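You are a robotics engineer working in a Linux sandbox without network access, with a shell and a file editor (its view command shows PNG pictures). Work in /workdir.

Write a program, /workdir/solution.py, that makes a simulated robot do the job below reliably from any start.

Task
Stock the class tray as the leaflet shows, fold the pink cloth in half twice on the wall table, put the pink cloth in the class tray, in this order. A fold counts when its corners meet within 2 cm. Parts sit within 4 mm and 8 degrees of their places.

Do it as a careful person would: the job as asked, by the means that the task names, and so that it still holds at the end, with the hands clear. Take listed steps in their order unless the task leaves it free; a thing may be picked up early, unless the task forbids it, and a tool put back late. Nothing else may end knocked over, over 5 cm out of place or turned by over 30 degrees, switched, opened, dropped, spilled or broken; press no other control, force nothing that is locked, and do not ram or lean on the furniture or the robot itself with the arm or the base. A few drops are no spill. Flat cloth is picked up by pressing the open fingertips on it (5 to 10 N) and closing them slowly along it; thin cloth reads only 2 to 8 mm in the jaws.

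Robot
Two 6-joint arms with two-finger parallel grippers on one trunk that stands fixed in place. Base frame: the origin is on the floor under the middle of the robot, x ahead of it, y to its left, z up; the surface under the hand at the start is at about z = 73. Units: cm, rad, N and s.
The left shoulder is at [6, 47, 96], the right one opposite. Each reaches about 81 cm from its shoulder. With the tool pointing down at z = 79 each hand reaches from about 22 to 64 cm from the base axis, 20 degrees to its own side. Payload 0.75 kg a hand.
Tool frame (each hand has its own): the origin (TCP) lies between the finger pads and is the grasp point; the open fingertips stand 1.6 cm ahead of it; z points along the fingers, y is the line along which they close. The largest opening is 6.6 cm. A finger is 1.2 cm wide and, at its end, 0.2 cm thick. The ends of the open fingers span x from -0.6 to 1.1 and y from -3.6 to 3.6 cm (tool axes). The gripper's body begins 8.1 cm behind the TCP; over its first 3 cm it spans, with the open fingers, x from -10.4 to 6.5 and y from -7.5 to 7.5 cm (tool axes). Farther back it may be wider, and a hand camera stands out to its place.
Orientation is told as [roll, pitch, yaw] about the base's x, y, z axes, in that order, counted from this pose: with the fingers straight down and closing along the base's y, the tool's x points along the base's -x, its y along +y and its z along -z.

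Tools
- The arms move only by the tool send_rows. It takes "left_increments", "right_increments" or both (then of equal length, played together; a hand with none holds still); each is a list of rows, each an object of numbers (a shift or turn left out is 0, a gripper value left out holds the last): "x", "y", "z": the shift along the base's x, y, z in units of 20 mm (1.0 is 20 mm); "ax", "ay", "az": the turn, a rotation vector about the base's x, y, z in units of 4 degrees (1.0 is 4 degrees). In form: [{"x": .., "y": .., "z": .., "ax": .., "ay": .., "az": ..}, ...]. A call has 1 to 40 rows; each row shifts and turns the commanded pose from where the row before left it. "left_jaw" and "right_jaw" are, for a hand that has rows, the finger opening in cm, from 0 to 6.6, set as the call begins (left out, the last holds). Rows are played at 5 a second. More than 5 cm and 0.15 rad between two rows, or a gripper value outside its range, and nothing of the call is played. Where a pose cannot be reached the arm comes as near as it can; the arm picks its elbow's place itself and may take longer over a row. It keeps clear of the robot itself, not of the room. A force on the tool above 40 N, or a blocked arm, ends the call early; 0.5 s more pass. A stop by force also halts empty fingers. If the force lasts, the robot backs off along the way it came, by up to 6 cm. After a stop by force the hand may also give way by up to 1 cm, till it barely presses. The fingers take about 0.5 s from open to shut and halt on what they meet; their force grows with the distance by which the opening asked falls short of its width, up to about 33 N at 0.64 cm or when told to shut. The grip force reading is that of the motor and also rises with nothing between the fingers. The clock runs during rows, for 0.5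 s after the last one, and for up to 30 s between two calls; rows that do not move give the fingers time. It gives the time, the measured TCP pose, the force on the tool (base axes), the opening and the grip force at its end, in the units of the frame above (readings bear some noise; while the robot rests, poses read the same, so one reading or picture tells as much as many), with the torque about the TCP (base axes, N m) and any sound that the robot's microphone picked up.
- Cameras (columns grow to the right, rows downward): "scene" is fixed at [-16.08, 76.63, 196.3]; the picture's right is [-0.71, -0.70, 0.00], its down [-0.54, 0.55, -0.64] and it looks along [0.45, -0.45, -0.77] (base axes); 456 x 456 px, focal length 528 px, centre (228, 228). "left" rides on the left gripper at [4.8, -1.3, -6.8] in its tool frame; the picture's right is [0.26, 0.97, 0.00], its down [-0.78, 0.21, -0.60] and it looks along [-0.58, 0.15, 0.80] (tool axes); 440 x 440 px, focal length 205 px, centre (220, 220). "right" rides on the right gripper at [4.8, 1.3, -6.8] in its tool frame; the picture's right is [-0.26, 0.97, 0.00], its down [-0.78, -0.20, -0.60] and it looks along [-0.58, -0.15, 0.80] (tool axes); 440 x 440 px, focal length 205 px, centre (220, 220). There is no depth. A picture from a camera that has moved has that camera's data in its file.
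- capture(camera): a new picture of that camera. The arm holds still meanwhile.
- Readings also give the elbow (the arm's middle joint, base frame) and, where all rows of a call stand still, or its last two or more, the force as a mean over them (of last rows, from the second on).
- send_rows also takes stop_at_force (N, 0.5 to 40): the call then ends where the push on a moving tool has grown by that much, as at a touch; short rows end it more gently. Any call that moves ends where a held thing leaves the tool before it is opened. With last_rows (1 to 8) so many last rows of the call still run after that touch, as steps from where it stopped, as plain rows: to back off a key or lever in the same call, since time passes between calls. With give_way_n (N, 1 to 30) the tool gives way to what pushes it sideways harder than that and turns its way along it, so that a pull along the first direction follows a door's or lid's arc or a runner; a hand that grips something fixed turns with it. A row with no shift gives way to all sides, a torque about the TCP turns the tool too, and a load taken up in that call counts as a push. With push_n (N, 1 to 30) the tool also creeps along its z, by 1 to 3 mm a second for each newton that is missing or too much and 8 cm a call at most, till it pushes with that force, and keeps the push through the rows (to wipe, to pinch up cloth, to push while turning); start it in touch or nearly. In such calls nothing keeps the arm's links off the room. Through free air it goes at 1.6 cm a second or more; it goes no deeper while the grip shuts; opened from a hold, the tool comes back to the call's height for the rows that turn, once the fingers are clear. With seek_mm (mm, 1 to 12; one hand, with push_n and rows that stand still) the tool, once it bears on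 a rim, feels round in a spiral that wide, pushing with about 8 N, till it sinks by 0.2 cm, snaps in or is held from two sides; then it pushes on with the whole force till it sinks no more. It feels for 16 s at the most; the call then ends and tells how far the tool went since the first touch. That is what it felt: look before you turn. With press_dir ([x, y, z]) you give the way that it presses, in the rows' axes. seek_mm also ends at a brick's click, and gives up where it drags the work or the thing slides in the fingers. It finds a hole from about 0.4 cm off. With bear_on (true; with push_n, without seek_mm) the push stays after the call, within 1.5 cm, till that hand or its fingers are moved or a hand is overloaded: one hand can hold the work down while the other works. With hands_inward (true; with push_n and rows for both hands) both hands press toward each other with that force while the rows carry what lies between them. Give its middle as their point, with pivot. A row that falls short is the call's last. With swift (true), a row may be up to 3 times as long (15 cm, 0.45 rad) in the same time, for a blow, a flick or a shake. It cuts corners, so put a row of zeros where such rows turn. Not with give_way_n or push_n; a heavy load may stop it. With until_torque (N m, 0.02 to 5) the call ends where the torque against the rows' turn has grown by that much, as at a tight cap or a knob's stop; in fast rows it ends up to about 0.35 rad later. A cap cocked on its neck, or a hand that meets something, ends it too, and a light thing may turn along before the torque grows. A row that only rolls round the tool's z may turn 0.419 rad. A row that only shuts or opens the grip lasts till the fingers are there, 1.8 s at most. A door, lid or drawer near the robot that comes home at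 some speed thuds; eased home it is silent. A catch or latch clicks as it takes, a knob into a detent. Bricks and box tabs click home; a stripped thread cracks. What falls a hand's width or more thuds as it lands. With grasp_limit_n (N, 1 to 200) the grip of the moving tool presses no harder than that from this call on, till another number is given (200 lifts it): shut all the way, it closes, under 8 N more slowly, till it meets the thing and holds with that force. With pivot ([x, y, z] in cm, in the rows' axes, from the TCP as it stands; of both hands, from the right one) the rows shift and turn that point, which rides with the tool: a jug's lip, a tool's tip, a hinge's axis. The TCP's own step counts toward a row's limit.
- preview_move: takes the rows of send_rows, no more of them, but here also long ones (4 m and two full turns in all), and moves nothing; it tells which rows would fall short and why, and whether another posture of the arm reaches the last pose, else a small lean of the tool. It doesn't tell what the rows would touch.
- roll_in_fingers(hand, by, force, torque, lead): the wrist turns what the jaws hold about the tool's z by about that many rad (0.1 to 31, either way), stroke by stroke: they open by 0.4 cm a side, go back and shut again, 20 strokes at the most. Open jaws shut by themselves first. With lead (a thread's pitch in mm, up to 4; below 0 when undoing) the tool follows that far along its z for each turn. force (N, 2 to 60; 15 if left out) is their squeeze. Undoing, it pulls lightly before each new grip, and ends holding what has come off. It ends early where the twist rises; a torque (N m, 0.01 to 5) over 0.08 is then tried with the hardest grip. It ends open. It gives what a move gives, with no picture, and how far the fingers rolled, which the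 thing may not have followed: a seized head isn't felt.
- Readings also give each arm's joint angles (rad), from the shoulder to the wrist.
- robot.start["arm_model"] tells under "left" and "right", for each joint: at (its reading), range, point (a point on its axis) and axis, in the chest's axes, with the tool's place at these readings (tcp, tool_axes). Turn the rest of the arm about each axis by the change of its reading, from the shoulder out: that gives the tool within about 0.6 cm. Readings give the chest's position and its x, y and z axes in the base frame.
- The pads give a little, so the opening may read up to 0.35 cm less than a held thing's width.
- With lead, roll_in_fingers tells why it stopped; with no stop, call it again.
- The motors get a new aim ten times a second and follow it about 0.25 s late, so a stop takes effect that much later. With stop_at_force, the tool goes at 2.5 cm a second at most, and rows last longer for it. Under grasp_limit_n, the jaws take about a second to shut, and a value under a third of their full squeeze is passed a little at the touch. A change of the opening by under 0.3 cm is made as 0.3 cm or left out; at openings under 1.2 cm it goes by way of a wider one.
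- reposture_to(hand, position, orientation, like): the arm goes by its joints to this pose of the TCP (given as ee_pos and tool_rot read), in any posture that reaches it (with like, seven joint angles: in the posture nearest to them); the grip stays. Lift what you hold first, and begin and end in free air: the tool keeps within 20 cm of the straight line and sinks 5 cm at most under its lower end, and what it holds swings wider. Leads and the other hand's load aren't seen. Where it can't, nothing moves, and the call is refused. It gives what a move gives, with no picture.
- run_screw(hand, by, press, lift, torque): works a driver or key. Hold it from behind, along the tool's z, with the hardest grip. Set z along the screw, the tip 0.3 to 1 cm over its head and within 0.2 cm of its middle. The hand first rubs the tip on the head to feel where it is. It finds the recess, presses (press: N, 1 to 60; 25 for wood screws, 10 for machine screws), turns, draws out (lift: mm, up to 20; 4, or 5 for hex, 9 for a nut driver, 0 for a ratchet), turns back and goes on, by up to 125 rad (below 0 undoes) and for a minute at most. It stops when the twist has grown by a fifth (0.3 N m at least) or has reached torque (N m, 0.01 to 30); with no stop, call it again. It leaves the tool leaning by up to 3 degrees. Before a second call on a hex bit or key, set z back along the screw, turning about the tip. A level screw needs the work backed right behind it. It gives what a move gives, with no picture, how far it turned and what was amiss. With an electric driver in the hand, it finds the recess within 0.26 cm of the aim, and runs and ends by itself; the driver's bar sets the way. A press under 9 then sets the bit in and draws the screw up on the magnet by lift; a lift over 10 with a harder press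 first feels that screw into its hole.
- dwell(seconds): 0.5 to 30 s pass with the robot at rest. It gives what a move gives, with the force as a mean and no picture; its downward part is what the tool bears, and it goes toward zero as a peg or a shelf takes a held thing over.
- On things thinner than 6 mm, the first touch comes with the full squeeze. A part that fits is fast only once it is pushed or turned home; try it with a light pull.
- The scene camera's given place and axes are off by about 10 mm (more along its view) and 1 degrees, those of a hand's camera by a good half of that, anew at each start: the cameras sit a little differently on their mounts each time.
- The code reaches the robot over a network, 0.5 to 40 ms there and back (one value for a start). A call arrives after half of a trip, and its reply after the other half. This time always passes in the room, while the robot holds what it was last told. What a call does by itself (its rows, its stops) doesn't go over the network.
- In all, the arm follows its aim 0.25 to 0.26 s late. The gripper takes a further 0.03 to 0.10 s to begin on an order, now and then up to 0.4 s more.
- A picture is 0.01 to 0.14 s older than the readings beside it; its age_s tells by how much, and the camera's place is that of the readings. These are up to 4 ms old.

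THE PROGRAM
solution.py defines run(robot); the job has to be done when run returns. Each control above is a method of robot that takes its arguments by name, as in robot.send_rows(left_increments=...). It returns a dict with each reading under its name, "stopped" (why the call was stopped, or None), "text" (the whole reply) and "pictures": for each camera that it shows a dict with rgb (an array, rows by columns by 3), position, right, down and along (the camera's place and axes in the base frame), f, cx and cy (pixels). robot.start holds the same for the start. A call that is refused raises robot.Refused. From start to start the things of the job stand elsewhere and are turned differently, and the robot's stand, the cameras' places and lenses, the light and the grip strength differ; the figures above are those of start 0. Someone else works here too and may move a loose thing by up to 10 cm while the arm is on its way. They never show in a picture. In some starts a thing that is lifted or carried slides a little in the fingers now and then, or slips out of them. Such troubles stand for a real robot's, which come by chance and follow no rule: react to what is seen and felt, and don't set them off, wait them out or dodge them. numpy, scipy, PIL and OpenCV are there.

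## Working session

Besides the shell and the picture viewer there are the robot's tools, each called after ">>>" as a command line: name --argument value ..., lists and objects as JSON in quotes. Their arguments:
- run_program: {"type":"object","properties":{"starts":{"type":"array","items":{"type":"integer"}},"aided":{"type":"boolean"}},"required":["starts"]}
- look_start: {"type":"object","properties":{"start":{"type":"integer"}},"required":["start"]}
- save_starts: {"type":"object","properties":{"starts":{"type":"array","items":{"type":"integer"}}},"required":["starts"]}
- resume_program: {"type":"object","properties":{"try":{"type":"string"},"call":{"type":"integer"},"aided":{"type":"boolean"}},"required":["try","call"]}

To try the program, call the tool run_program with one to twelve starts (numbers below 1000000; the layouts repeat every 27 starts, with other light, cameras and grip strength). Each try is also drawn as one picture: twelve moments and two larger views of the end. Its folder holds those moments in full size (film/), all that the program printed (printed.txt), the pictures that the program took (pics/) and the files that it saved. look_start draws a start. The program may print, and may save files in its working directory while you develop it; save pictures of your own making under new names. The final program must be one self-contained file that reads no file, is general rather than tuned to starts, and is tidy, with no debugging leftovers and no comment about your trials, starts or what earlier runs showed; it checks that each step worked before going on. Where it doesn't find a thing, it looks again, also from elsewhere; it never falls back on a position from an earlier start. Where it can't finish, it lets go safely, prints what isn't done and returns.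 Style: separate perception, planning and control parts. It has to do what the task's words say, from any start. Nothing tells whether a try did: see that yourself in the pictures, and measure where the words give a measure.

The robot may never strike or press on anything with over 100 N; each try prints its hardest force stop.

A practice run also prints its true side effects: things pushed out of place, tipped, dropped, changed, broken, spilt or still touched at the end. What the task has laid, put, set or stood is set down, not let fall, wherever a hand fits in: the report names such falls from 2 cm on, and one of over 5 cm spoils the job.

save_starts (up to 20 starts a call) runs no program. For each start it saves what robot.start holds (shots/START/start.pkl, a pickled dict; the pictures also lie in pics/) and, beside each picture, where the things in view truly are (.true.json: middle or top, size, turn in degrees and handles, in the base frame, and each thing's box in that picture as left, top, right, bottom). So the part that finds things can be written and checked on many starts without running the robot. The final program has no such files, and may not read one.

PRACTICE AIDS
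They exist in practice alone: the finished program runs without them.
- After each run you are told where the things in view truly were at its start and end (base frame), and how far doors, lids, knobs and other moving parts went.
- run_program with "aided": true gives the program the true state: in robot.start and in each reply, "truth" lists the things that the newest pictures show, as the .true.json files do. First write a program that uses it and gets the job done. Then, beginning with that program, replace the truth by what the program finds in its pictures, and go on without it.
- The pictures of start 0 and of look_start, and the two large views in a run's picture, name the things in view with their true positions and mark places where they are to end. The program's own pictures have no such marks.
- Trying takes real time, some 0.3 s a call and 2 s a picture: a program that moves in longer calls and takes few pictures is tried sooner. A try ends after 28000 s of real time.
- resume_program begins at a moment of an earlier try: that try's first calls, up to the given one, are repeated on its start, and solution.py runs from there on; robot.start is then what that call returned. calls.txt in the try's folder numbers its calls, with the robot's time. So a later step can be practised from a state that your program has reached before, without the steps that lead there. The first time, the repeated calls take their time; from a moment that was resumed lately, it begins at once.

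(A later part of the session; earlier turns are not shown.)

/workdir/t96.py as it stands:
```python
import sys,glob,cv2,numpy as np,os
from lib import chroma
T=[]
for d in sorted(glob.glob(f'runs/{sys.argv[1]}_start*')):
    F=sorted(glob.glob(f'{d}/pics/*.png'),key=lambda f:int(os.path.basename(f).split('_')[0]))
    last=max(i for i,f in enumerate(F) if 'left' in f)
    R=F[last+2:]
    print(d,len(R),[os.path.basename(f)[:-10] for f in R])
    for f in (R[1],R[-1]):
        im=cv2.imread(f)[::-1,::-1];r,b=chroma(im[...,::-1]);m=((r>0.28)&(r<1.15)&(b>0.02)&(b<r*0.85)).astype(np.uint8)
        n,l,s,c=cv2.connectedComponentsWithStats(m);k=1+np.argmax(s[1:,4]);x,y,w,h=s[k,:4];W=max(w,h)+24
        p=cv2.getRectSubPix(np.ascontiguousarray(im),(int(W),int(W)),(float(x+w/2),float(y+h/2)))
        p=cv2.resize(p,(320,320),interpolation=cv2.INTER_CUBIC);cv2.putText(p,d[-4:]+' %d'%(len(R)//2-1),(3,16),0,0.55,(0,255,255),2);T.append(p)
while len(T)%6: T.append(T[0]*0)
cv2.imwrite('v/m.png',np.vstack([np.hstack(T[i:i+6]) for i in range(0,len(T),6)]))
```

View /workdir/v/m.png

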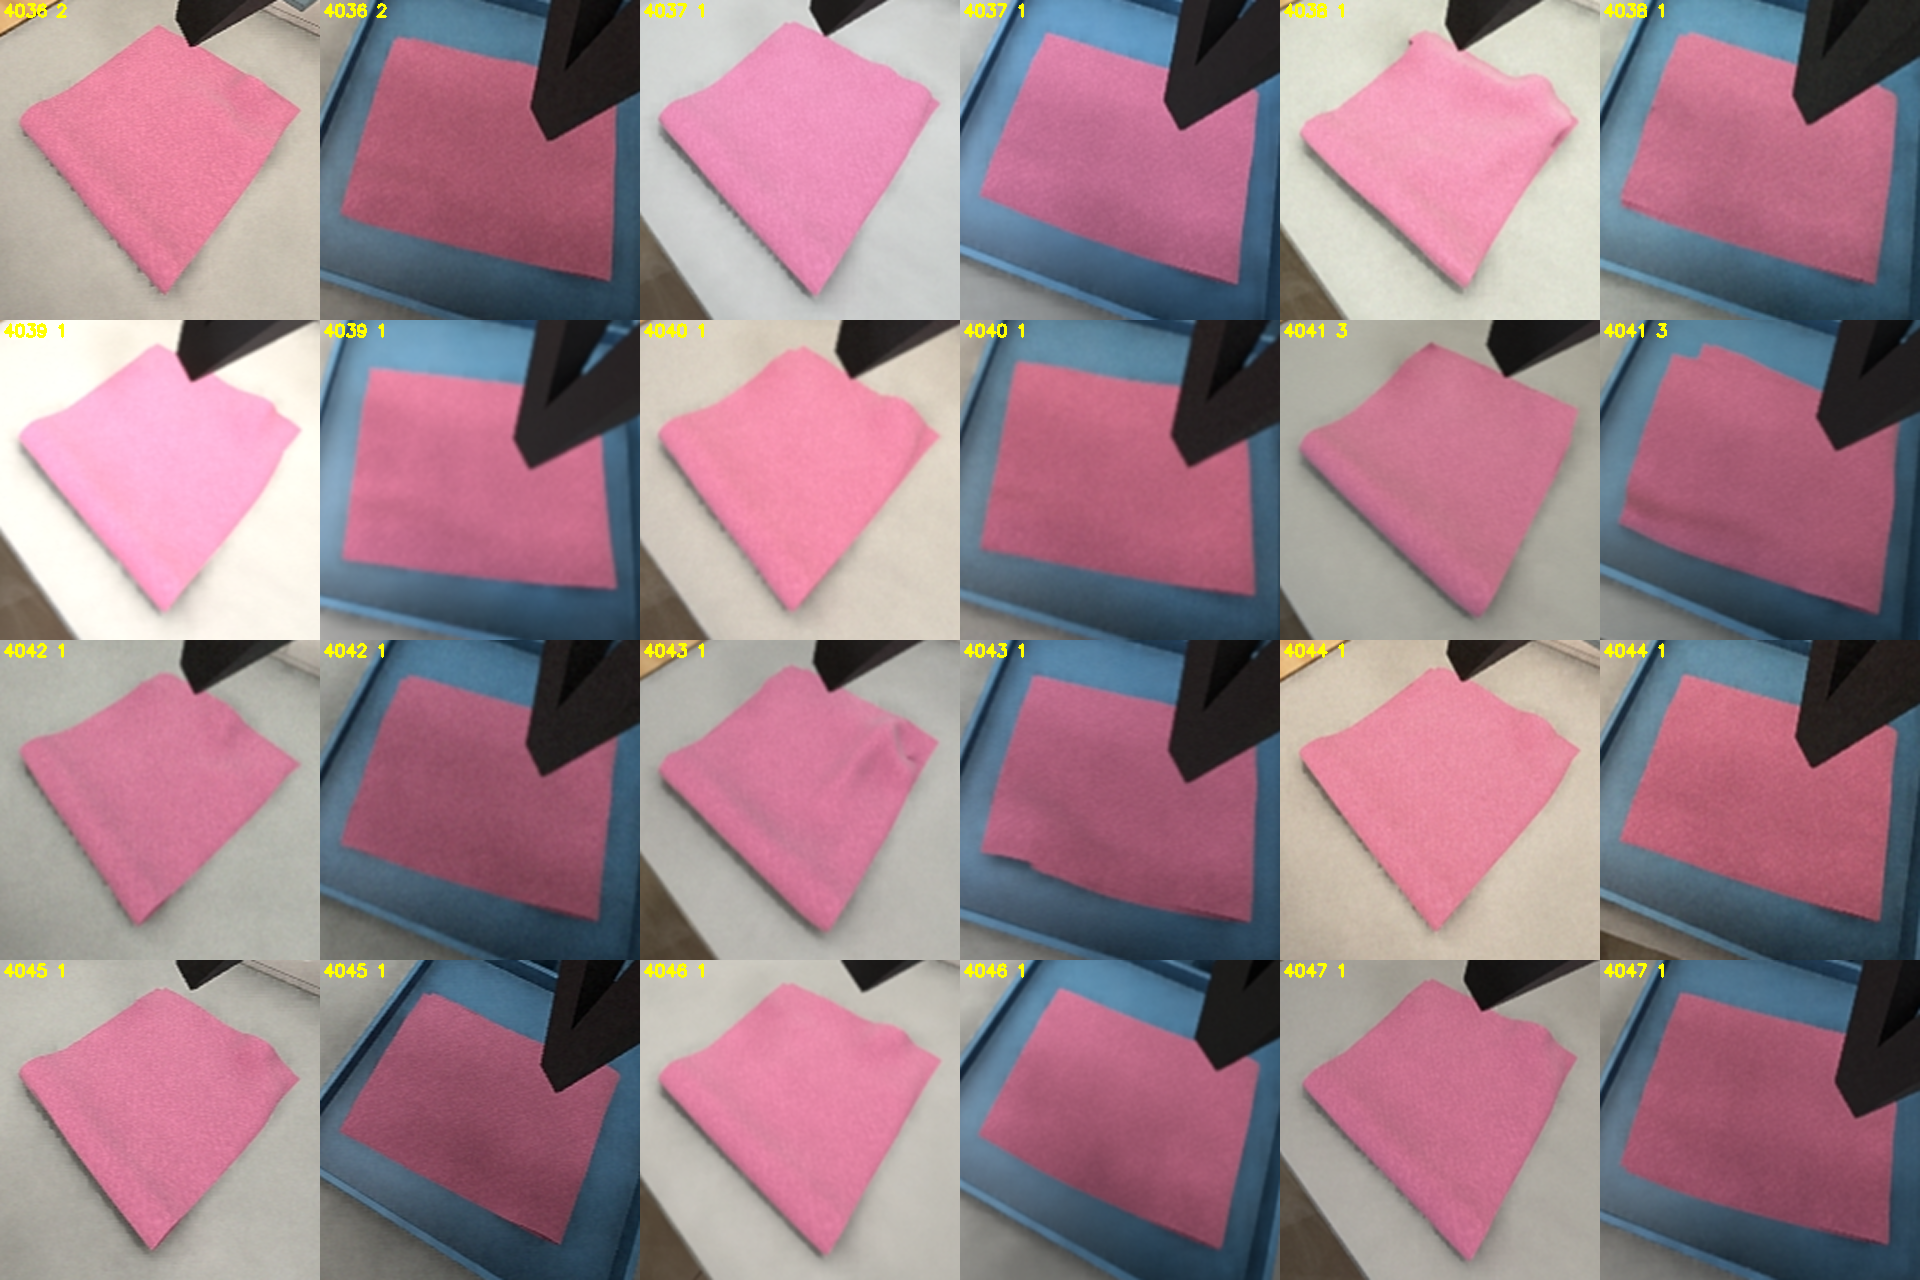

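>>> run_program --starts '[4048,4049,4050,4051,4052,4053,4054,4055,4056,4057,4058,4059]' --aided false

```text
start 4048: the program ran to its end; ended at 899 s after 657 calls; force stops 0; side effects: none; picture: runs/106_start4048/film.png
truly, at the start (base frame, cm): class tray middle [55.2, -39.7, 76.4], turned 82.0 degrees; ribbon spool middle [52.3, 19.5, 74.4], turned 72.0 degrees; ribbon spool middle [34.2, 30.0, 74.5], turned -138.0 degrees; ribbon spool middle [69.3, 24.6, 73.9], turned -137.0 degrees; ribbon spool middle [54.1, 29.6, 74.5], turned -49.0 degrees; ribbon spool middle [36.1, 37.9, 74.5], turned 73.0 degrees; stamen tube middle [43.1, 31.1, 77.0], turned 43.0 degrees; stamen tube middle [64.7, 42.3, 76.4], turned 96.0 degrees; stamen tube middle [71.6, 30.6, 76.4], turned -115.0 degrees; stamen tube middle [52.7, 38.8, 77.0], turned 120.0 degrees; tint pot middle [69.7, 37.6, 75.1], turned 103.0 degrees; tint pot middle [46.1, 36.6, 75.7], turned -96.0 degrees; pink cloth middle [45.7, -3.5, 73.1], its own corners [[31.8, 13.0, 73.1], [31.7, -20.2, 73.1], [59.4, -19.6, 73.1], [59.6, 12.5, 73.1]], 98% lying open; wall table top [51.0, -5.0, 73.0], turned -90.0 degrees; class tray top [60.9, -40.5, 73.5], turned 82.0 degrees; parts board middle [47.2, 29.5, 74.1], turned -90.0 degrees
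truly, at the end (base frame, cm): class tray middle [54.3, -39.9, 76.4], turned 82.0 degrees; ribbon spool middle [39.8, -45.8, 74.7], turned -26.0 degrees; ribbon spool middle [41.9, -30.4, 74.7], turned -175.0 degrees; ribbon spool middle [39.9, -45.9, 76.5], turned -128.0 degrees; ribbon spool middle [42.0, -30.4, 76.5], turned -116.0 degrees; ribbon spool middle [39.9, -45.8, 78.3], turned 15.0 degrees; stamen tube middle [45.3, -45.7, 77.2], turned -26.0 degrees; stamen tube middle [45.9, -41.1, 77.2], turned 39.0 degrees; stamen tube middle [46.5, -36.5, 77.2], turned 117.0 degrees; stamen tube middle [47.0, -32.0, 77.2], turned 56.0 degrees; tint pot middle [40.1, -40.3, 75.9], turned 2.0 degrees; tint pot middle [40.7, -35.9, 75.9], turned -43.0 degrees; pink cloth middle [58.8, -40.8, 73.8], its own corners [[65.1, -32.4, 73.9], [64.7, -32.6, 73.7], [64.9, -33.2, 73.6], [65.5, -32.9, 73.9]], 26% lying open; wall table top [51.0, -5.0, 73.0], turned -90.0 degrees; class tray top [60.0, -40.7, 73.5], turned 82.0 degrees; parts board middle [47.2, 29.5, 74.1], turned -90.0 degrees
The tray is stocked and the folded cloth lies in it.

start 4049: the program ran to its end; ended at 994 s after 777 calls; force stops 0; side effects: none; picture: runs/106_start4049/film.png
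truly, at the start (base frame, cm): class tray middle [59.5, -29.4, 76.4], turned -95.0 degrees; ribbon spool middle [57.5, 26.6, 73.9], turned -118.0 degrees; ribbon spool middle [72.4, 49.5, 73.9], turned -97.0 degrees; ribbon spool middle [39.5, 28.2, 74.2], turned 97.0 degrees; ribbon spool middle [47.3, 50.3, 74.3], turned -70.0 degrees; ribbon spool middle [41.4, 37.4, 74.5], turned 109.0 degrees; stamen tube middle [74.2, 31.2, 76.4], turned -163.0 degrees; stamen tube middle [76.5, 41.1, 76.4], turned -103.0 degrees; stamen tube middle [69.9, 34.7, 76.4], turned -160.0 degrees; stamen tube middle [48.7, 33.4, 77.0], turned 89.0 degrees; tint pot middle [65.0, 53.9, 75.1], turned 109.0 degrees; tint pot middle [59.9, 46.8, 75.7], turned 98.0 degrees; pink cloth middle [46.7, 1.2, 73.1], its own corners [[32.4, 17.4, 73.1], [33.2, -15.8, 73.1], [60.8, -14.5, 73.1], [60.2, 17.6, 73.1]], 99% lying open; wall table top [56.0, 5.0, 73.0], turned -90.0 degrees; class tray top [53.8, -28.9, 73.5], turned -95.0 degrees
truly, at the end (base frame, cm): class tray middle [58.9, -29.5, 76.4], turned -95.0 degrees; ribbon spool middle [73.0, -22.8, 74.7], turned -148.0 degrees; ribbon spool middle [71.7, -38.4, 74.7], turned 80.0 degrees; ribbon spool middle [73.0, -22.8, 76.5], turned -24.0 degrees; ribbon spool middle [71.7, -38.3, 76.5], turned 46.0 degrees; ribbon spool middle [73.0, -22.8, 78.3], turned 105.0 degrees; stamen tube middle [67.6, -23.3, 77.2], turned -86.0 degrees; stamen tube middle [67.2, -27.9, 77.2], turned -113.0 degrees; stamen tube middle [66.8, -32.5, 77.2], turned 152.0 degrees; stamen tube middle [66.5, -37.0, 77.2], turned 38.0 degrees; tint pot middle [73.0, -28.4, 75.9], turned 71.0 degrees; tint pot middle [72.7, -32.8, 75.9], turned 44.0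 degrees; pink cloth middle [52.0, -29.7, 73.8], its own corners [[58.2, -21.2, 73.7], [58.1, -21.6, 73.6], [58.4, -22.0, 73.6], [58.5, -21.7, 73.7]], 27% lying open; wall table top [56.0, 5.0, 73.0], turned -90.0 degrees; class tray top [53.1, -29.1, 73.5], turned -95.0 degrees; parts board middle [52.2, 39.5, 74.1], turned -90.0 degrees
The tray is stocked and the folded cloth lies in it.

start 4050: the program ran to its end; ended at 890 s after 652 calls; force stops 0; side effects: none; picture: runs/106_start4050/film.png
truly, at the start (base frame, cm): class tray middle [53.4, -29.7, 76.4], turned -93.0 degrees; ribbon spool middle [43.7, 37.9, 74.5], turned 152.0 degrees; ribbon spool middle [48.1, 51.1, 74.2], turned -62.0 degrees; ribbon spool middle [45.3, 25.8, 73.9], turned 90.0 degrees; ribbon spool middle [36.4, 48.5, 74.4], turned -161.0 degrees; ribbon spool middle [73.2, 49.2, 73.9], turned -35.0 degrees; stamen tube middle [35.3, 34.2, 76.4], turned -33.0 degrees; stamen tube middle [38.0, 26.5, 73.9], turned 175.0 degrees; stamen tube middle [51.9, 33.8, 77.0], turned -110.0 degrees; stamen tube middle [72.5, 34.0, 76.4], turned -66.0 degrees; tint pot middle [57.7, 36.3, 75.7], turned -70.0 degrees; tint pot middle [59.5, 43.9, 75.7], turned 123.0 degrees; pink cloth middle [49.1, 2.8, 73.1], its own corners [[35.4, 19.5, 73.1], [35.0, -13.7, 73.1], [62.6, -13.5, 73.1], [63.2, 18.7, 73.1]], 98% lying open; wall table top [56.0, 5.0, 73.0], turned -90.0 degrees; class tray top [47.6, -29.4, 73.5], turned -93.0 degrees; parts board middle [52.2, 39.5, 74.1], turned -90.0 degrees
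truly, at the end (base frame, cm): class tray middle [52.7, -30.0, 76.4], turned -93.0 degrees; ribbon spool middle [66.6, -23.0, 74.7], turned 12.0 degrees; ribbon spool middle [65.8, -38.5, 74.7], turned -170.0 degrees; ribbon spool middle [66.6, -22.9, 76.5], turned 70.0 degrees; ribbon spool middle [65.7, -38.5, 76.5], turned -21.0 degrees; ribbon spool middle [66.6, -22.9, 78.3], turned -114.0 degrees; stamen tube middle [61.2, -23.5, 77.2], turned -53.0 degrees; stamen tube middle [61.0, -28.1, 77.2], turned -69.0 degrees; stamen tube middle [60.7, -32.8, 77.2], turned -150.0 degrees; stamen tube middle [60.5, -37.3, 77.2], turned -128.0 degrees; tint pot middle [66.8, -28.6, 75.9], turned -160.0 degrees; tint pot middle [66.5, -33.0, 75.9], turned 74.0 degrees; pink cloth middle [46.5, -30.2, 74.2], its own corners [[52.2, -21.6, 73.7], [52.4, -22.4, 73.7], [52.3, -22.7, 73.6], [52.4, -22.0, 73.8]], 25% lying open; wall table top [56.0, 5.0, 73.0], turned -90.0 degrees; class tray top [46.9, -29.6, 73.5], turned -93.0 degrees; parts board middle [52.2, 39.5, 74.1], turned -90.0 degrees
The tray is stocked and the folded cloth lies in it.

start 4051: the program ran to its end; ended at 1087 s after 818 calls; force stops 0; side effects: none; picture: runs/106_start4051/film.png
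truly, at the start (base frame, cm): class tray middle [58.3, -30.9, 76.4], turned -88.0 degrees; ribbon spool middle [35.8, 43.5, 74.3], turned 88.0 degrees; ribbon spool middle [53.8, 51.9, 73.9], turned 106.0 degrees; ribbon spool middle [40.4, 51.0, 74.2], turned -170.0 degrees; ribbon spool middle [48.6, 32.9, 74.5], turned -166.0 degrees; ribbon spool middle [40.9, 26.0, 73.9], turned -171.0 degrees; stamen tube middle [75.9, 39.3, 76.4], turned 57.0 degrees; stamen tube middle [56.9, 26.4, 73.9], turned 169.0 degrees; stamen tube middle [60.5, 52.0, 76.4], turned 2.0 degrees; stamen tube middle [47.2, 26.2, 76.4], turned -57.0 degrees; tint pot middle [74.5, 48.4, 75.1], turned 117.0 degrees; tint pot middle [53.3, 39.5, 75.7], turned 138.0 degrees; pink cloth middle [51.6, 3.6, 73.1], its own corners [[36.9, 19.6, 73.1], [38.5, -13.7, 73.1], [66.3, -11.8, 73.4], [64.8, 20.3, 73.1]], 100% lying open; wall table top [56.1, 5.0, 73.0], turned -90.0 degrees; class tray top [52.5, -31.0, 73.5], turned -88.0 degrees; parts board middle [52.2, 39.5, 74.1], turned -90.0 degrees
truly, at the end (base frame, cm): class tray middle [56.8, -31.2, 76.4], turned -88.0 degrees; ribbon spool middle [70.1, -23.1, 74.7], turned 21.0 degrees; ribbon spool middle [70.5, -38.6, 74.7], turned -6.0 degrees; ribbon spool middle [70.1, -23.1, 76.5], turned -88.0 degrees; ribbon spool middle [70.5, -38.7, 76.5], turned 142.0 degrees; ribbon spool middle [70.1, -23.1, 78.3], turned -33.0 degrees; stamen tube middle [64.8, -24.1, 77.2], turned -77.0 degrees; stamen tube middle [65.0, -28.7, 77.2], turned -115.0 degrees; stamen tube middle [65.1, -33.3, 77.2], turned -57.0 degrees; stamen tube middle [65.2, -37.9, 77.2], turned -83.0 degrees; tint pot middle [70.8, -28.7, 75.9], turned -62.0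 degrees; tint pot middle [70.8, -33.0, 75.9], turned 12.0 degrees; pink cloth middle [49.9, -32.3, 73.8], its own corners [[56.1, -23.9, 73.6], [56.8, -24.4, 73.7], [57.3, -25.9, 73.6], [55.7, -24.1, 73.7]], 26% lying open; wall table top [56.1, 5.0, 73.0], turned -90.0 degrees; class tray top [51.1, -31.4, 73.5], turned -88.0 degrees; parts board middle [52.2, 39.5, 74.1], turned -90.0 degrees
The tray is stocked and the folded cloth lies in it.

start 4052: the program ran to its end; ended at 927 s after 668 calls; force stops 0; side effects: none; picture: runs/106_start4052/film.png
truly, at the start (base frame, cm): class tray middle [57.0, -24.6, 76.4], turned -87.0 degrees; ribbon spool middle [52.1, 56.9, 73.9], turned 166.0 degrees; ribbon spool middle [74.0, 44.1, 73.9], turned -91.0 degrees; ribbon spool middle [38.1, 32.3, 73.9], turned -172.0 degrees; ribbon spool middle [50.8, 49.8, 74.5], turned 129.0 degrees; ribbon spool middle [72.7, 52.5, 73.9], turned -101.0 degrees; stamen tube middle [34.1, 54.3, 76.4], turned -94.0 degrees; stamen tube middle [52.4, 30.9, 76.4], turned -92.0 degrees; stamen tube middle [66.8, 39.8, 77.0], turned 174.0 degrees; tint pot middle [63.2, 31.4, 75.1], turned 22.0 degrees; tint pot middle [40.2, 46.0, 75.7], turned -87.0 degrees; pink cloth middle [48.8, 8.4, 73.1], its own corners [[35.8, 25.7, 73.1], [33.9, -7.5, 73.1], [61.6, -8.5, 73.1], [63.6, 23.6, 73.1]], 100% lying open; wall table top [56.1, 10.0, 73.0], turned -90.0 degrees; class tray top [51.2, -24.9, 73.5], turned -87.0 degrees; leaflet middle [73.5, 11.5, 87.7], turned -90.0 degrees
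truly, at the end (base frame, cm): class tray middle [56.7, -24.6, 76.4], turned -87.0 degrees; ribbon spool middle [69.8, -16.1, 74.7], turned 67.0 degrees; ribbon spool middle [70.5, -31.8, 74.7], turned 119.0 degrees; ribbon spool middle [69.8, -16.1, 76.5], turned -151.0 degrees; ribbon spool middle [70.6, -31.7, 76.5], turned -32.0 degrees; ribbon spool middle [69.8, -16.1, 78.3], turned -178.0 degrees; stamen tube middle [64.5, -17.3, 77.2], turned 128.0 degrees; stamen tube middle [64.7, -21.9, 77.2], turned -53.0 degrees; stamen tube middle [65.0, -26.5, 77.2], turned -123.0 degrees; stamen tube middle [65.2, -31.1, 77.2], turned 123.0 degrees; tint pot middle [70.6, -21.7, 75.9], turned -68.0 degrees; tint pot middle [70.8, -26.1, 75.9], turned -178.0 degrees; pink cloth middle [49.9, -25.2, 73.8], its own corners [[54.5, -15.9, 73.6], [56.2, -17.0, 73.9], [56.2, -17.4, 73.7], [54.5, -16.0, 73.8]], 27% lying open; wall table top [56.1, 10.0, 73.0], turned -90.0 degrees; class tray top [50.9, -24.9, 73.5], turned -87.0 degrees; parts board middle [52.2, 44.5, 74.1], turned -90.0 degrees
The tray is stocked and the folded cloth lies in it.

start 4053: the program ran to its end; ended at 968 s after 719 calls; force stops 0; side effects: none; picture: runs/106_start4053/film.png
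truly, at the start (base frame, cm): class tray middle [51.9, -31.5, 76.4], turned -90.0 degrees; ribbon spool middle [51.1, 30.3, 74.5], turned -39.0 degrees; ribbon spool middle [44.3, 42.1, 74.5], turned 59.0 degrees; ribbon spool middle [42.8, 28.4, 74.3], turned -56.0 degrees; ribbon spool middle [66.1, 29.9, 73.9], turned 19.0 degrees; ribbon spool middle [69.2, 39.4, 73.9], turned 43.0 degrees; stamen tube middle [31.8, 31.0, 77.0], turned -46.0 degrees; stamen tube middle [36.4, 29.8, 77.0], turned 139.0 degrees; stamen tube middle [48.8, 51.8, 76.4], turned -14.0 degrees; stamen tube middle [69.7, 50.5, 76.4], turned -81.0 degrees; tint pot middle [33.9, 52.8, 75.1], turned 10.0 degrees; tint pot middle [42.2, 52.1, 75.1], turned -87.0 degrees; pink cloth middle [45.5, 3.9, 73.1], its own corners [[30.0, 19.0, 73.1], [33.2, -14.0, 73.1], [60.7, -10.8, 73.1], [57.8, 21.2, 73.1]], 99% lying open; wall table top [51.0, 5.0, 73.0], turned -90.0 degrees; class tray top [46.1, -31.5, 73.5], turned -90.0 degrees; parts board middle [46.7, 38.9, 74.1], turned -90.0 degrees
truly, at the end (base frame, cm): class tray middle [50.9, -31.9, 76.4], turned -90.0 degrees; ribbon spool middle [64.4, -24.1, 74.7], turned -160.0 degrees; ribbon spool middle [64.3, -39.7, 74.7], turned 9.0 degrees; ribbon spool middle [64.4, -24.2, 76.5], turned -138.0 degrees; ribbon spool middle [64.3, -39.7, 76.5], turned -64.0 degrees; ribbon spool middle [64.4, -24.1, 78.3], turned -16.0 degrees; stamen tube middle [59.1, -25.0, 77.2], turned -85.0 degrees; stamen tube middle [59.1, -29.6, 77.2], turned 86.0 degrees; stamen tube middle [59.1, -34.2, 77.2], turned -100.0 degrees; stamen tube middle [59.1, -38.8, 77.2], turned -86.0 degrees; tint pot middle [64.9, -29.8, 75.9], turned -52.0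 degrees; tint pot middle [64.9, -34.1, 75.9], turned 178.0 degrees; pink cloth middle [44.4, -30.8, 73.8], its own corners [[49.7, -20.9, 74.6], [50.3, -23.3, 73.7], [50.4, -24.1, 73.6], [48.4, -21.0, 74.1]], 28% lying open; wall table top [51.0, 5.0, 73.0], turned -90.0 degrees; class tray top [45.1, -31.8, 73.5], turned -90.0 degrees; parts board middle [46.7, 38.9, 74.1], turned -90.0 degrees
Stopped, because the cloth does not lie wholly in the tray's big compartment. Not done: put the cloth in the tray.

start 4054: the program ran to its end; ended at 892 s after 636 calls; force stops 0; side effects: none; picture: runs/106_start4054/film.png
truly, at the start (base frame, cm): class tray middle [55.1, -29.8, 76.4], turned -89.0 degrees; ribbon spool middle [72.6, 33.5, 73.9], turned -86.0 degrees; ribbon spool middle [46.5, 51.0, 74.2], turned -174.0 degrees; ribbon spool middle [37.5, 48.3, 74.5], turned 25.0 degrees; ribbon spool middle [55.9, 44.5, 74.5], turned 57.0 degrees; ribbon spool middle [55.8, 30.5, 74.5], turned 140.0 degrees; stamen tube middle [56.1, 36.4, 77.0], turned -92.0 degrees; stamen tube middle [64.4, 52.2, 76.4], turned 81.0 degrees; stamen tube middle [33.4, 34.4, 76.4], turned 56.0 degrees; stamen tube middle [57.7, 52.2, 76.4], turned 152.0 degrees; tint pot middle [73.7, 43.4, 75.1], turned -152.0 degrees; tint pot middle [72.5, 52.7, 75.1], turned -40.0 degrees; pink cloth middle [48.2, 8.0, 73.1], its own corners [[34.5, 24.7, 73.1], [34.1, -8.5, 73.1], [61.8, -8.3, 73.1], [62.3, 23.9, 73.1]], 98% lying open; wall table top [56.0, 5.0, 73.0], turned -90.0 degrees; class tray top [49.4, -29.9, 73.5], turned -89.0 degrees; leaflet middle [72.5, 6.7, 87.7], turned -91.0 degrees
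truly, at the end (base frame, cm): class tray middle [54.4, -29.8, 76.4], turned -89.0 degrees; ribbon spool middle [67.7, -21.8, 74.7], turned 85.0 degrees; ribbon spool middle [68.0, -37.4, 74.7], turned 43.0 degrees; ribbon spool middle [67.7, -21.8, 76.5], turned -108.0 degrees; ribbon spool middle [68.0, -37.4, 76.5], turned -43.0 degrees; ribbon spool middle [67.8, -21.8, 78.3], turned -42.0 degrees; stamen tube middle [62.5, -22.8, 77.2], turned -159.0 degrees; stamen tube middle [62.5, -27.4, 77.2], turned 16.0 degrees; stamen tube middle [62.6, -32.0, 77.2], turned 66.0 degrees; stamen tube middle [62.7, -36.6, 77.2], turned 80.0 degrees; tint pot middle [68.3, -27.4, 75.9], turned 149.0 degrees; tint pot middle [68.5, -31.7, 75.9], turned -130.0 degrees; pink cloth middle [47.8, -30.4, 73.7], its own corners [[54.2, -22.2, 73.7], [54.1, -22.3, 73.6], [54.3, -22.8, 73.6], [54.3, -22.7, 73.8]], 25% lying open; wall table top [56.0, 5.0, 73.0], turned -90.0 degrees; class tray top [48.6, -29.9, 73.5], turned -89.0 degrees; parts board middle [52.2, 39.5, 74.1], turned -90.0 degrees
The tray is stocked and the folded cloth lies in it.

start 4055: the program ran to its end; ended at 1020 s after 777 calls; force stops 1, the hardest at 40 N; side effects: none; picture: runs/106_start4055/film.png
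truly, at the start (base frame, cm): class tray middle [58.0, -25.3, 76.4], turned -87.0 degrees; ribbon spool middle [48.1, 50.5, 74.5], turned 157.0 degrees; ribbon spool middle [74.6, 40.5, 73.9], turned -40.0 degrees; ribbon spool middle [45.7, 31.8, 73.9], turned 47.0 degrees; ribbon spool middle [59.6, 52.3, 74.5], turned -175.0 degrees; ribbon spool middle [69.0, 53.4, 74.3], turned 155.0 degrees; stamen tube middle [54.6, 30.7, 76.4], turned 79.0 degrees; stamen tube middle [53.0, 41.4, 77.0], turned -12.0 degrees; stamen tube middle [42.0, 58.5, 73.8], turned 0.0 degrees; stamen tube middle [54.5, 48.4, 77.0], turned 117.0 degrees; tint pot middle [57.1, 42.2, 75.7], turned -116.0 degrees; tint pot middle [47.6, 57.7, 75.1], turned 47.0 degrees; pink cloth middle [46.7, 11.4, 73.1], its own corners [[32.8, 27.9, 73.1], [32.8, -5.3, 73.1], [60.4, -4.7, 73.1], [60.6, 27.4, 73.1]], 98% lying open; wall table top [56.1, 10.0, 73.0], turned -90.0 degrees; class tray top [52.3, -25.6, 73.5], turned -87.0 degrees
truly, at the end (base frame, cm): class tray middle [57.0, -25.5, 76.4], turned -88.0 degrees; ribbon spool middle [70.2, -17.3, 74.7], turned 82.0 degrees; ribbon spool middle [70.7, -32.9, 74.7], turned -147.0 degrees; ribbon spool middle [70.3, -17.2, 76.5], turned -62.0 degrees; ribbon spool middle [70.7, -32.9, 76.5], turned 85.0 degrees; ribbon spool middle [70.2, -17.3, 78.3], turned 173.0 degrees; stamen tube middle [64.9, -18.4, 77.2], turned 40.0 degrees; stamen tube middle [65.1, -22.9, 77.2], turned -50.0 degrees; stamen tube middle [65.3, -27.5, 77.2], turned -97.0 degrees; stamen tube middle [65.4, -32.1, 77.2], turned 73.0 degrees; tint pot middle [70.9, -22.8, 75.9], turned -155.0 degrees; tint pot middle [71.0, -27.3, 75.9], turned 16.0 degrees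; pink cloth middle [50.5, 12.0, 73.2], its own corners [[59.6, 16.4, 73.2], [59.6, 16.5, 73.2], [59.0, 16.4, 73.3], [59.9, 16.4, 73.1]], 26% lying open; wall table top [56.1, 10.0, 73.0], turned -90.0 degrees; class tray top [51.2, -25.7, 73.5], turned -88.0 degrees; parts board middle [52.1, 44.5, 74.1], turned -90.0 degrees
Stopped, because the folded cloth could not be picked up. Not done: put the cloth in the tray.

start 4056: the program ran to its end; ended at 1260 s after 938 calls; force stops 0; side effects: none; picture: runs/106_start4056/film.png
truly, at the start (base frame, cm): class tray middle [54.1, -35.1, 76.4], turned 96.0 degrees; ribbon spool middle [31.1, 22.8, 74.2], turned 25.0 degrees; ribbon spool middle [40.9, 46.0, 74.2], turned -35.0 degrees; ribbon spool middle [30.4, 37.5, 74.3], turned -5.0 degrees; ribbon spool middle [69.5, 35.1, 73.9], turned -56.0 degrees; ribbon spool middle [54.4, 47.5, 73.9], turned -151.0 degrees; stamen tube middle [44.8, 29.5, 77.0], turned 24.0 degrees; stamen tube middle [66.1, 31.8, 73.8], turned 87.0 degrees; stamen tube middle [53.5, 26.3, 77.0], turned -6.0 degrees; stamen tube middle [44.4, 35.8, 77.0], turned -97.0 degrees; tint pot middle [32.3, 30.1, 75.7], turned -103.0 degrees; tint pot middle [68.1, 42.4, 75.1], turned -100.0 degrees; pink cloth middle [45.7, 1.5, 73.1], its own corners [[31.8, 18.0, 73.1], [31.7, -15.2, 73.1], [59.4, -14.6, 73.1], [59.6, 17.5, 73.1]], 98% lying open; wall table top [51.0, 0.0, 73.0], turned -90.0 degrees; class tray top [59.8, -34.5, 73.5], turned 96.0 degrees
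truly, at the end (base frame, cm): class tray middle [53.1, -35.6, 76.4], turned 97.0 degrees; ribbon spool middle [40.7, -45.0, 74.7], turned -47.0 degrees; ribbon spool middle [38.8, -29.5, 74.7], turned -175.0 degrees; ribbon spool middle [40.7, -45.0, 76.5], turned -8.0 degrees; ribbon spool middle [38.8, -29.5, 76.5], turned -140.0 degrees; ribbon spool middle [40.7, -45.0, 78.3], turned 79.0 degrees; stamen tube middle [45.9, -43.4, 77.2], turned -68.0 degrees; stamen tube middle [45.3, -38.9, 77.2], turned 39.0 degrees; stamen tube middle [44.7, -34.3, 77.2], turned -46.0 degrees; stamen tube middle [44.1, -29.7, 77.2], turned -167.0 degrees; tint pot middle [39.6, -39.5, 75.9], turned 159.0 degrees; tint pot middle [39.0, -35.1, 75.9], turned 163.0 degrees; pink cloth middle [57.8, -35.4, 73.7], its own corners [[62.8, -26.2, 73.7], [62.6, -26.3, 73.6], [63.1, -27.1, 73.6], [62.6, -26.3, 73.8]], 26% lying open; wall table top [51.0, 0.0, 73.0], turned -90.0 degrees; class tray top [58.9, -34.9, 73.5], turned 97.0 degrees; parts board middle [47.1, 34.5, 74.1], turned -90.0 degrees
The tray is stocked and the folded cloth lies in it.

start 4057: the program ran to its end; ended at 901 s after 660 calls; force stops 0; side effects: none; picture: runs/106_start4057/film.png
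truly, at the start (base frame, cm): class tray middle [54.5, -26.7, 76.4], turned -91.0 degrees; ribbon spool middle [42.5, 40.8, 74.5], turned -166.0 degrees; ribbon spool middle [68.8, 44.5, 73.9], turned -164.0 degrees; ribbon spool middle [32.8, 49.5, 74.5], turned 48.0 degrees; ribbon spool middle [31.1, 57.0, 73.9], turned -33.0 degrees; ribbon spool middle [52.8, 47.0, 74.5], turned -5.0 degrees; stamen tube middle [53.0, 30.0, 76.4], turned -48.0 degrees; stamen tube middle [38.2, 56.5, 76.4], turned -63.0 degrees; stamen tube middle [51.9, 41.3, 77.0], turned -133.0 degrees; stamen tube middle [69.1, 54.1, 76.4], turned -60.0 degrees; tint pot middle [43.9, 56.0, 75.1], turned -10.0 degrees; tint pot middle [46.6, 31.4, 74.3], turned 5.0 degrees; pink cloth middle [42.4, 10.4, 73.1], its own corners [[28.1, 26.6, 73.1], [28.8, -6.6, 73.1], [56.5, -5.4, 73.1], [56.0, 26.7, 73.1]], 98% lying open; wall table top [51.1, 10.0, 73.0], turned -90.0 degrees; class tray top [48.8, -26.6, 73.5], turned -91.0 degrees; parts board middle [47.2, 44.5, 74.1], turned -90.0 degrees
truly, at the end (base frame, cm): class tray middle [54.4, -26.6, 76.4], turned -91.0 degrees; ribbon spool middle [68.1, -19.0, 74.7], turned 75.0 degrees; ribbon spool middle [67.9, -34.6, 74.7], turned 149.0 degrees; ribbon spool middle [68.1, -19.0, 76.5], turned -69.0 degrees; ribbon spool middle [67.8, -34.6, 76.5], turned -104.0 degrees; ribbon spool middle [68.1, -19.0, 78.3], turned -105.0 degrees; stamen tube middle [62.7, -19.8, 77.2], turned -118.0 degrees; stamen tube middle [62.7, -24.4, 77.2], turned -143.0 degrees; stamen tube middle [62.6, -29.0, 77.2], turned 147.0 degrees; stamen tube middle [62.6, -33.6, 77.2], turned -71.0 degrees; tint pot middle [68.5, -24.6, 75.9], turned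 -120.0 degrees; tint pot middle [68.4, -29.0, 75.9], turned 50.0 degrees; pink cloth middle [48.3, -26.8, 73.8], its own corners [[55.0, -18.5, 73.8], [54.6, -18.9, 73.7], [54.0, -18.9, 73.6], [55.1, -19.2, 73.8]], 26% lying open; wall table top [51.1, 10.0, 73.0], turned -90.0 degrees; class tray top [48.7, -26.5, 73.5], turned -91.0 degrees; parts board middle [47.2, 44.5, 74.1], turned -90.0 degrees
The tray is stocked and the folded cloth lies in it.

start 4058: the program ran to its end; ended at 883 s after 666 calls; force stops 0; side effects: none; picture: runs/106_start4058/film.png
truly, at the start (base frame, cm): class tray middle [51.4, -34.0, 76.4], turned -88.0 degrees; ribbon spool middle [33.2, 46.8, 73.9], turned -4.0 degrees; ribbon spool middle [39.4, 37.7, 74.5], turned -78.0 degrees; ribbon spool middle [50.1, 23.2, 74.2], turned 14.0 degrees; ribbon spool middle [44.4, 49.2, 73.9], turned 100.0 degrees; ribbon spool middle [51.2, 31.5, 74.5], turned 122.0 degrees; stamen tube middle [28.8, 40.1, 76.4], turned 18.0 degrees; stamen tube middle [34.4, 28.7, 77.0], turned -81.0 degrees; stamen tube middle [68.0, 40.3, 76.4], turned -100.0 degrees; stamen tube middle [33.6, 38.5, 77.0], turned 139.0 degrees; tint pot middle [44.3, 30.5, 75.7], turned 82.0 degrees; tint pot middle [38.6, 27.1, 75.7], turned -45.0 degrees; pink cloth middle [44.7, -2.9, 73.1], its own corners [[29.9, 12.8, 73.1], [31.7, -20.3, 73.1], [59.3, -18.2, 73.1], [57.7, 13.8, 73.1]], 99% lying open; wall table top [51.0, 0.0, 73.0], turned -90.0 degrees; class tray top [45.6, -34.2, 73.5], turned -88.0 degrees; parts board middle [47.2, 34.5, 74.1], turned -90.0 degrees
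truly, at the end (base frame, cm): class tray middle [51.6, -33.9, 76.4], turned -88.0 degrees; ribbon spool middle [64.8, -25.7, 74.7], turned 164.0 degrees; ribbon spool middle [65.3, -41.3, 74.7], turned -129.0 degrees; ribbon spool middle [64.8, -25.6, 76.5], turned -36.0 degrees; ribbon spool middle [65.3, -41.3, 76.5], turned 9.0 degrees; ribbon spool middle [64.7, -25.7, 78.3], turned 15.0 degrees; stamen tube middle [59.5, -26.7, 77.2], turned -21.0 degrees; stamen tube middle [59.6, -31.3, 77.2], turned -111.0 degrees; stamen tube middle [59.8, -35.9, 77.2], turned -179.0 degrees; stamen tube middle [60.0, -40.5, 77.2], turned 49.0 degrees; tint pot middle [65.5, -31.2, 75.9], turned 29.0 degrees; tint pot middle [65.6, -35.5, 75.9], turned -104.0 degrees; pink cloth middle [45.2, -33.7, 73.9], its own corners [[52.0, -25.6, 73.6], [50.7, -25.4, 73.7], [50.3, -25.6, 73.6], [52.6, -26.4, 73.6]], 26% lying open; wall table top [51.0, 0.0, 73.0], turned -90.0 degrees; class tray top [45.8, -34.1, 73.5], turned -88.0 degrees; parts board middle [47.2, 34.5, 74.1], turned -90.0 degrees
The tray is stocked and the folded cloth lies in it.

start 4059: the program ran to its end; ended at 944 s after 722 calls; force stops 0; side effects: none; picture: runs/106_start4059/film.png
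truly, at the start (base frame, cm): class tray middle [55.5, -29.2, 76.4], turned -89.0 degrees; ribbon spool middle [43.2, 26.3, 73.9], turned 86.0 degrees; ribbon spool middle [48.1, 45.2, 74.5], turned -62.0 degrees; ribbon spool middle [38.8, 32.4, 74.5], turned 3.0 degrees; ribbon spool middle [58.2, 37.9, 74.5], turned -66.0 degrees; ribbon spool middle [57.0, 47.8, 74.5], turned -164.0 degrees; stamen tube middle [77.0, 37.8, 76.4], turned -12.0 degrees; stamen tube middle [65.8, 31.2, 77.0], turned 8.0 degrees; stamen tube middle [37.0, 51.1, 76.4], turned 142.0 degrees; stamen tube middle [72.3, 34.2, 76.4], turned 17.0 degrees; tint pot middle [61.3, 30.8, 75.7], turned -177.0 degrees; tint pot middle [70.4, 52.3, 75.1], turned -5.0 degrees; pink cloth middle [46.6, 1.2, 73.1], its own corners [[32.8, 17.8, 73.1], [32.5, -15.4, 73.1], [60.2, -15.0, 73.1], [60.6, 17.1, 73.1]], 99% lying open; wall table top [56.1, 5.0, 73.0], turned -90.0 degrees; class tray top [49.8, -29.3, 73.5], turned -89.0 degrees
truly, at the end (base frame, cm): class tray middle [55.2, -29.4, 76.4], turned -89.0 degrees; ribbon spool middle [68.6, -21.4, 74.7], turned -74.0 degrees; ribbon spool middle [68.7, -37.0, 74.7], turned -141.0 degrees; ribbon spool middle [68.6, -21.4, 76.5], turned -145.0 degrees; ribbon spool middle [68.7, -37.1, 76.5], turned -136.0 degrees; ribbon spool middle [68.6, -21.4, 78.3], turned 68.0 degrees; stamen tube middle [63.3, -22.4, 77.2], turned -23.0 degrees; stamen tube middle [63.3, -27.0, 77.2], turned -41.0 degrees; stamen tube middle [63.4, -31.5, 77.2], turned 73.0 degrees; stamen tube middle [63.4, -36.1, 77.2], turned -5.0 degrees; tint pot middle [69.2, -27.0, 75.9], turned 92.0 degrees; tint pot middle [69.1, -31.4, 75.9], turned -48.0 degrees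; pink cloth middle [48.4, -30.1, 73.8], its own corners [[54.5, -21.6, 73.7], [54.8, -22.0, 73.7], [55.1, -22.4, 73.6], [54.7, -22.0, 73.8]], 26% lying open; wall table top [56.1, 5.0, 73.0], turned -90.0 degrees; class tray top [49.4, -29.4, 73.5], turned -89.0 degrees; parts board middle [52.2, 39.5, 74.1], turned -90.0 degrees
The tray is stocked and the folded cloth lies in it.
```

```bash
cd /workdir && python t96.py 106; grep -n -i "force\|stop" runs/106_start4055/calls.txt | head; cat runs/106_start4055/printed.txt
```

```text
runs/106_start4048 4 ['687', '689', '709', '711']
runs/106_start4049 4 ['809', '811', '831', '833']
runs/106_start4050 4 ['681', '683', '703', '705']
runs/106_start4051 10 ['779', '781', '803', '805', '827', '829', '850', '852', '872', '874']
runs/106_start4052 4 ['698', '700', '720', '722']
runs/106_start4053 8 ['711', '713', '731', '733', '751', '753', '772', '775']
runs/106_start4054 4 ['664', '666', '686', '688']
runs/106_start4055 12 ['731', '733', '751', '753', '770', '773', '790', '792', '811', '813', '831', '833']
runs/106_start4056 4 ['973', '975', '994', '996']
runs/106_start4057 4 ['689', '691', '710', '713']
runs/106_start4058 4 ['696', '698', '718', '720']
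runs/106_start4059 4 ['753', '755', '775', '777']
Stopped, because the folded cloth could not be picked up. Not done: put the cloth in the tray.
```

View /workdir/v/m.png

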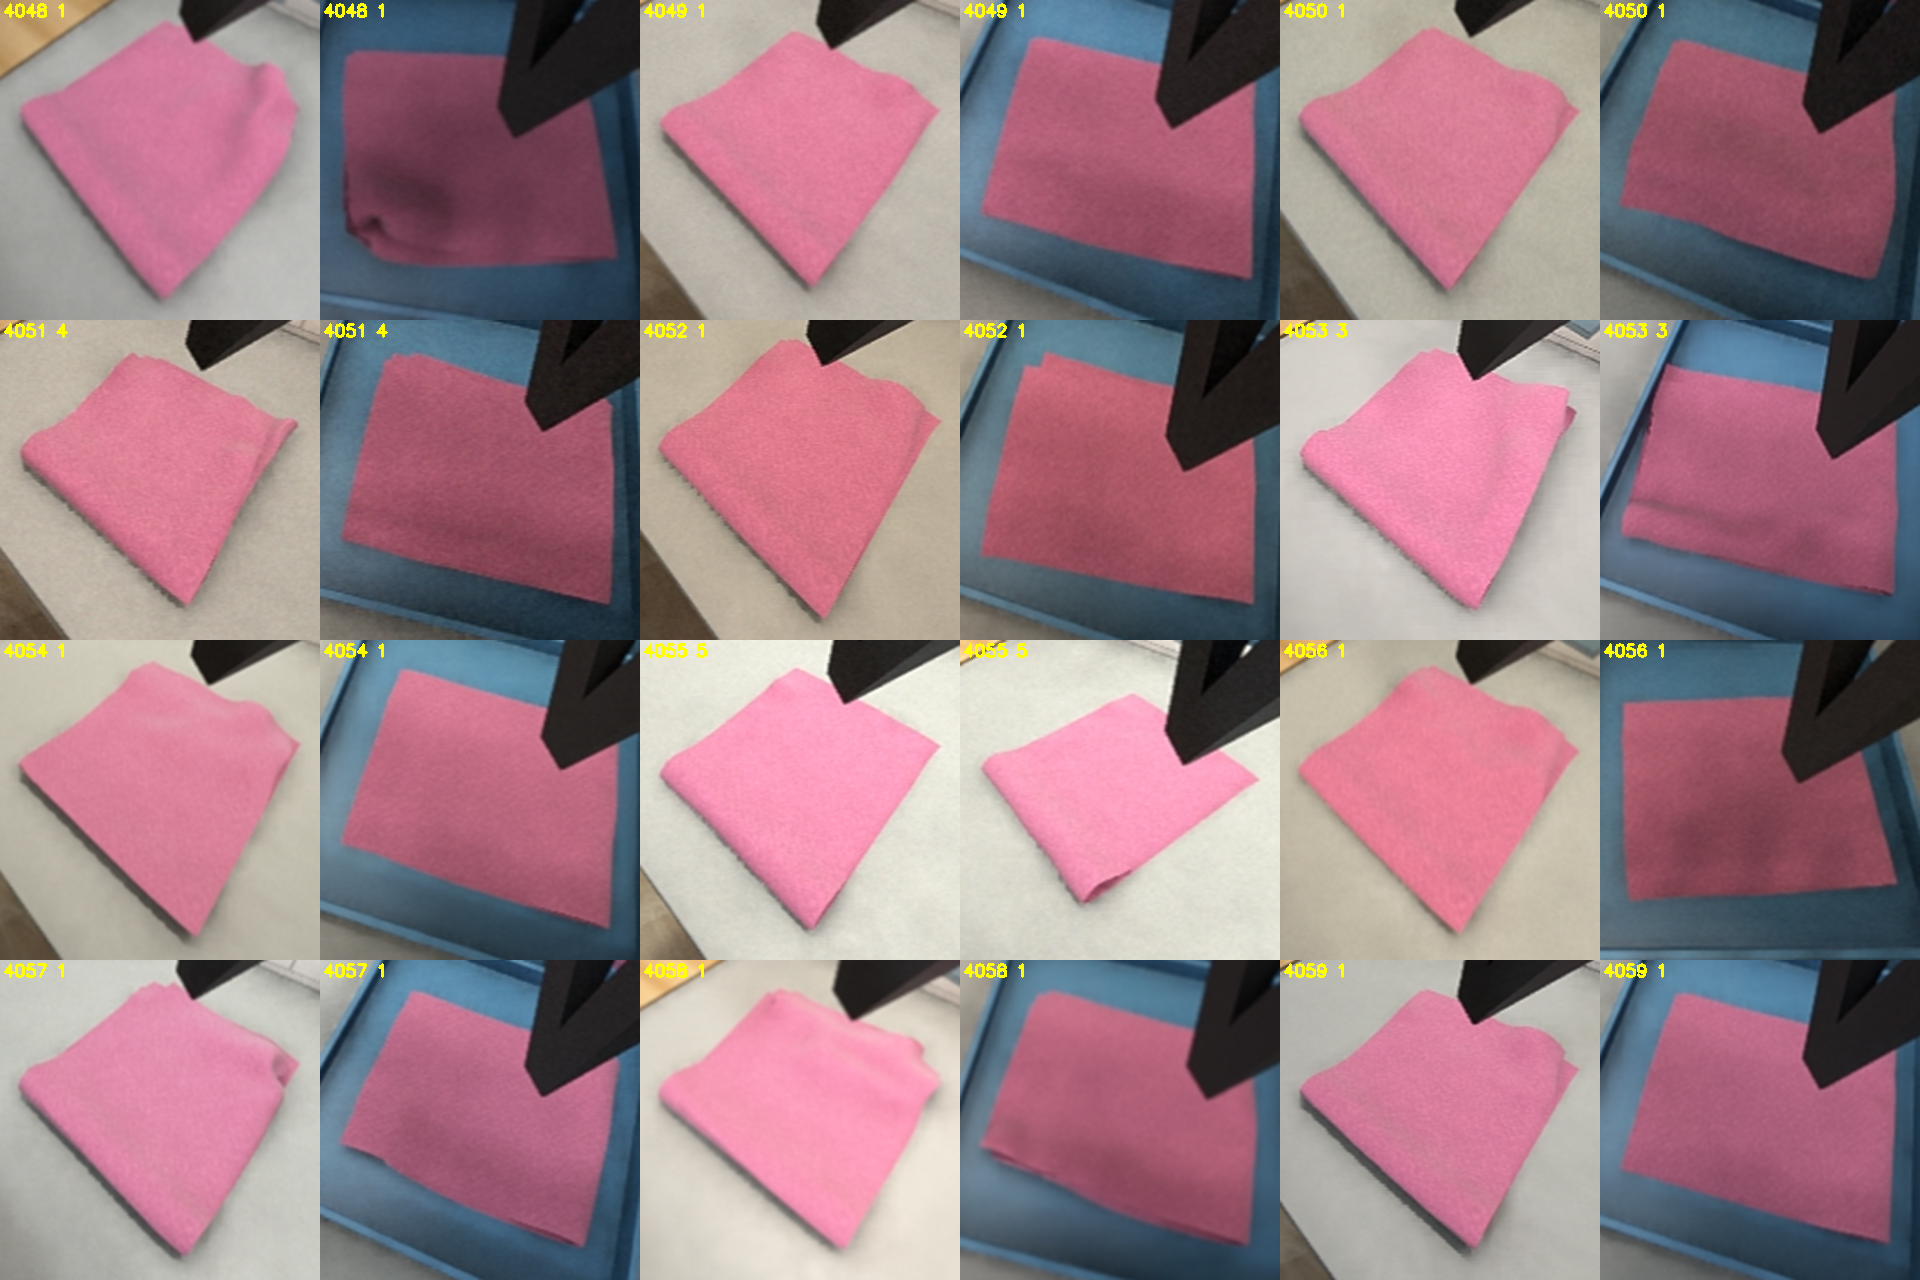

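```bash
cd /workdir && python - <<'EOF'
import glob,os,cv2,numpy as np
T=[]
for d in sorted(glob.glob('runs/10[56]_start*')):
    F=sorted(glob.glob(f'{d}/pics/*.png'),key=lambda f:int(os.path.basename(f).split('_')[0]))
    last=max(i for i,f in enumerate(F) if 'left' in f);i=last;n=0
    while 'left' in F[i] and 'right' in F[i+1]: n+=1;i-=2
    print(d[-4:],n,end=' | ')
    if d[-4:] in('4051','4052','4053','4058','4049'):
        for f in (F[i+1],F[i+2],F[i+3],F[last],F[last+1]):
            p=cv2.resize(cv2.imread(f)[::-1,::-1][120:,60:380],(380,380));cv2.putText(p,d[-4:]+' '+os.path.basename(f)[:-4],(3,16),0,0.55,(0,255,255),2);T.append(p)
cv2.imwrite('v/m.png',np.vstack([np.hstack(T[i:i+5]) for i in range(0,len(T),5)]))
EOF
echo; tail -62 runs/106_start4055/calls.txt | awk '{printf "%s:%s ", $2,substr($4,1,4)}'
```

```text
4036 3 | 4037 2 | 4038 2 | 4039 3 | 4040 2 | 4041 2 | 4042 2 | 4043 2 | 4044 2 | 4045 3 | 4046 2 | 4047 2 | 4048 2 | 4049 3 | 4050 2 | 4051 2 | 4052 2 | 4053 3 | 4054 2 | 4055 2 | 4056 2 | 4057 2 | 4058 2 | 4059 2 | 
926.9:capt 931.1:send 932.6:send 933.9:send 936.0:send 937.1:send 938.1:send 939.2:send 940.1:send 941.0:send 942.1:send 943.3:send 944.4:send 946.3:send 947.8:send 948.7:send 952.8:send 952.8:capt 954.6:send 954.6:capt 958.3:send 959.8:send 961.0:send 963.3:send 966.4:send 967.5:send 968.6:send 969.4:send 970.1:send 971.2:send 972.4:send 973.5:send 975.5:send 977.0:send 978.1:send 982.4:send 983.2:repo 983.2:capt 984.9:send 984.9:capt 988.7:send 990.2:send 991.5:send 997.2:send 999.2:send 1000.4:send 1001.6:send 1002.4:send 1003.6:send 1004.7:send 1006.0:send 1007.1:send 1009.0:send 1010.5:send 1011.4:send 1015.9:send 1016.7:repo 1016.7:capt 1018.4:send 1018.4:capt 1019.6:send 1020.3:send 
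```

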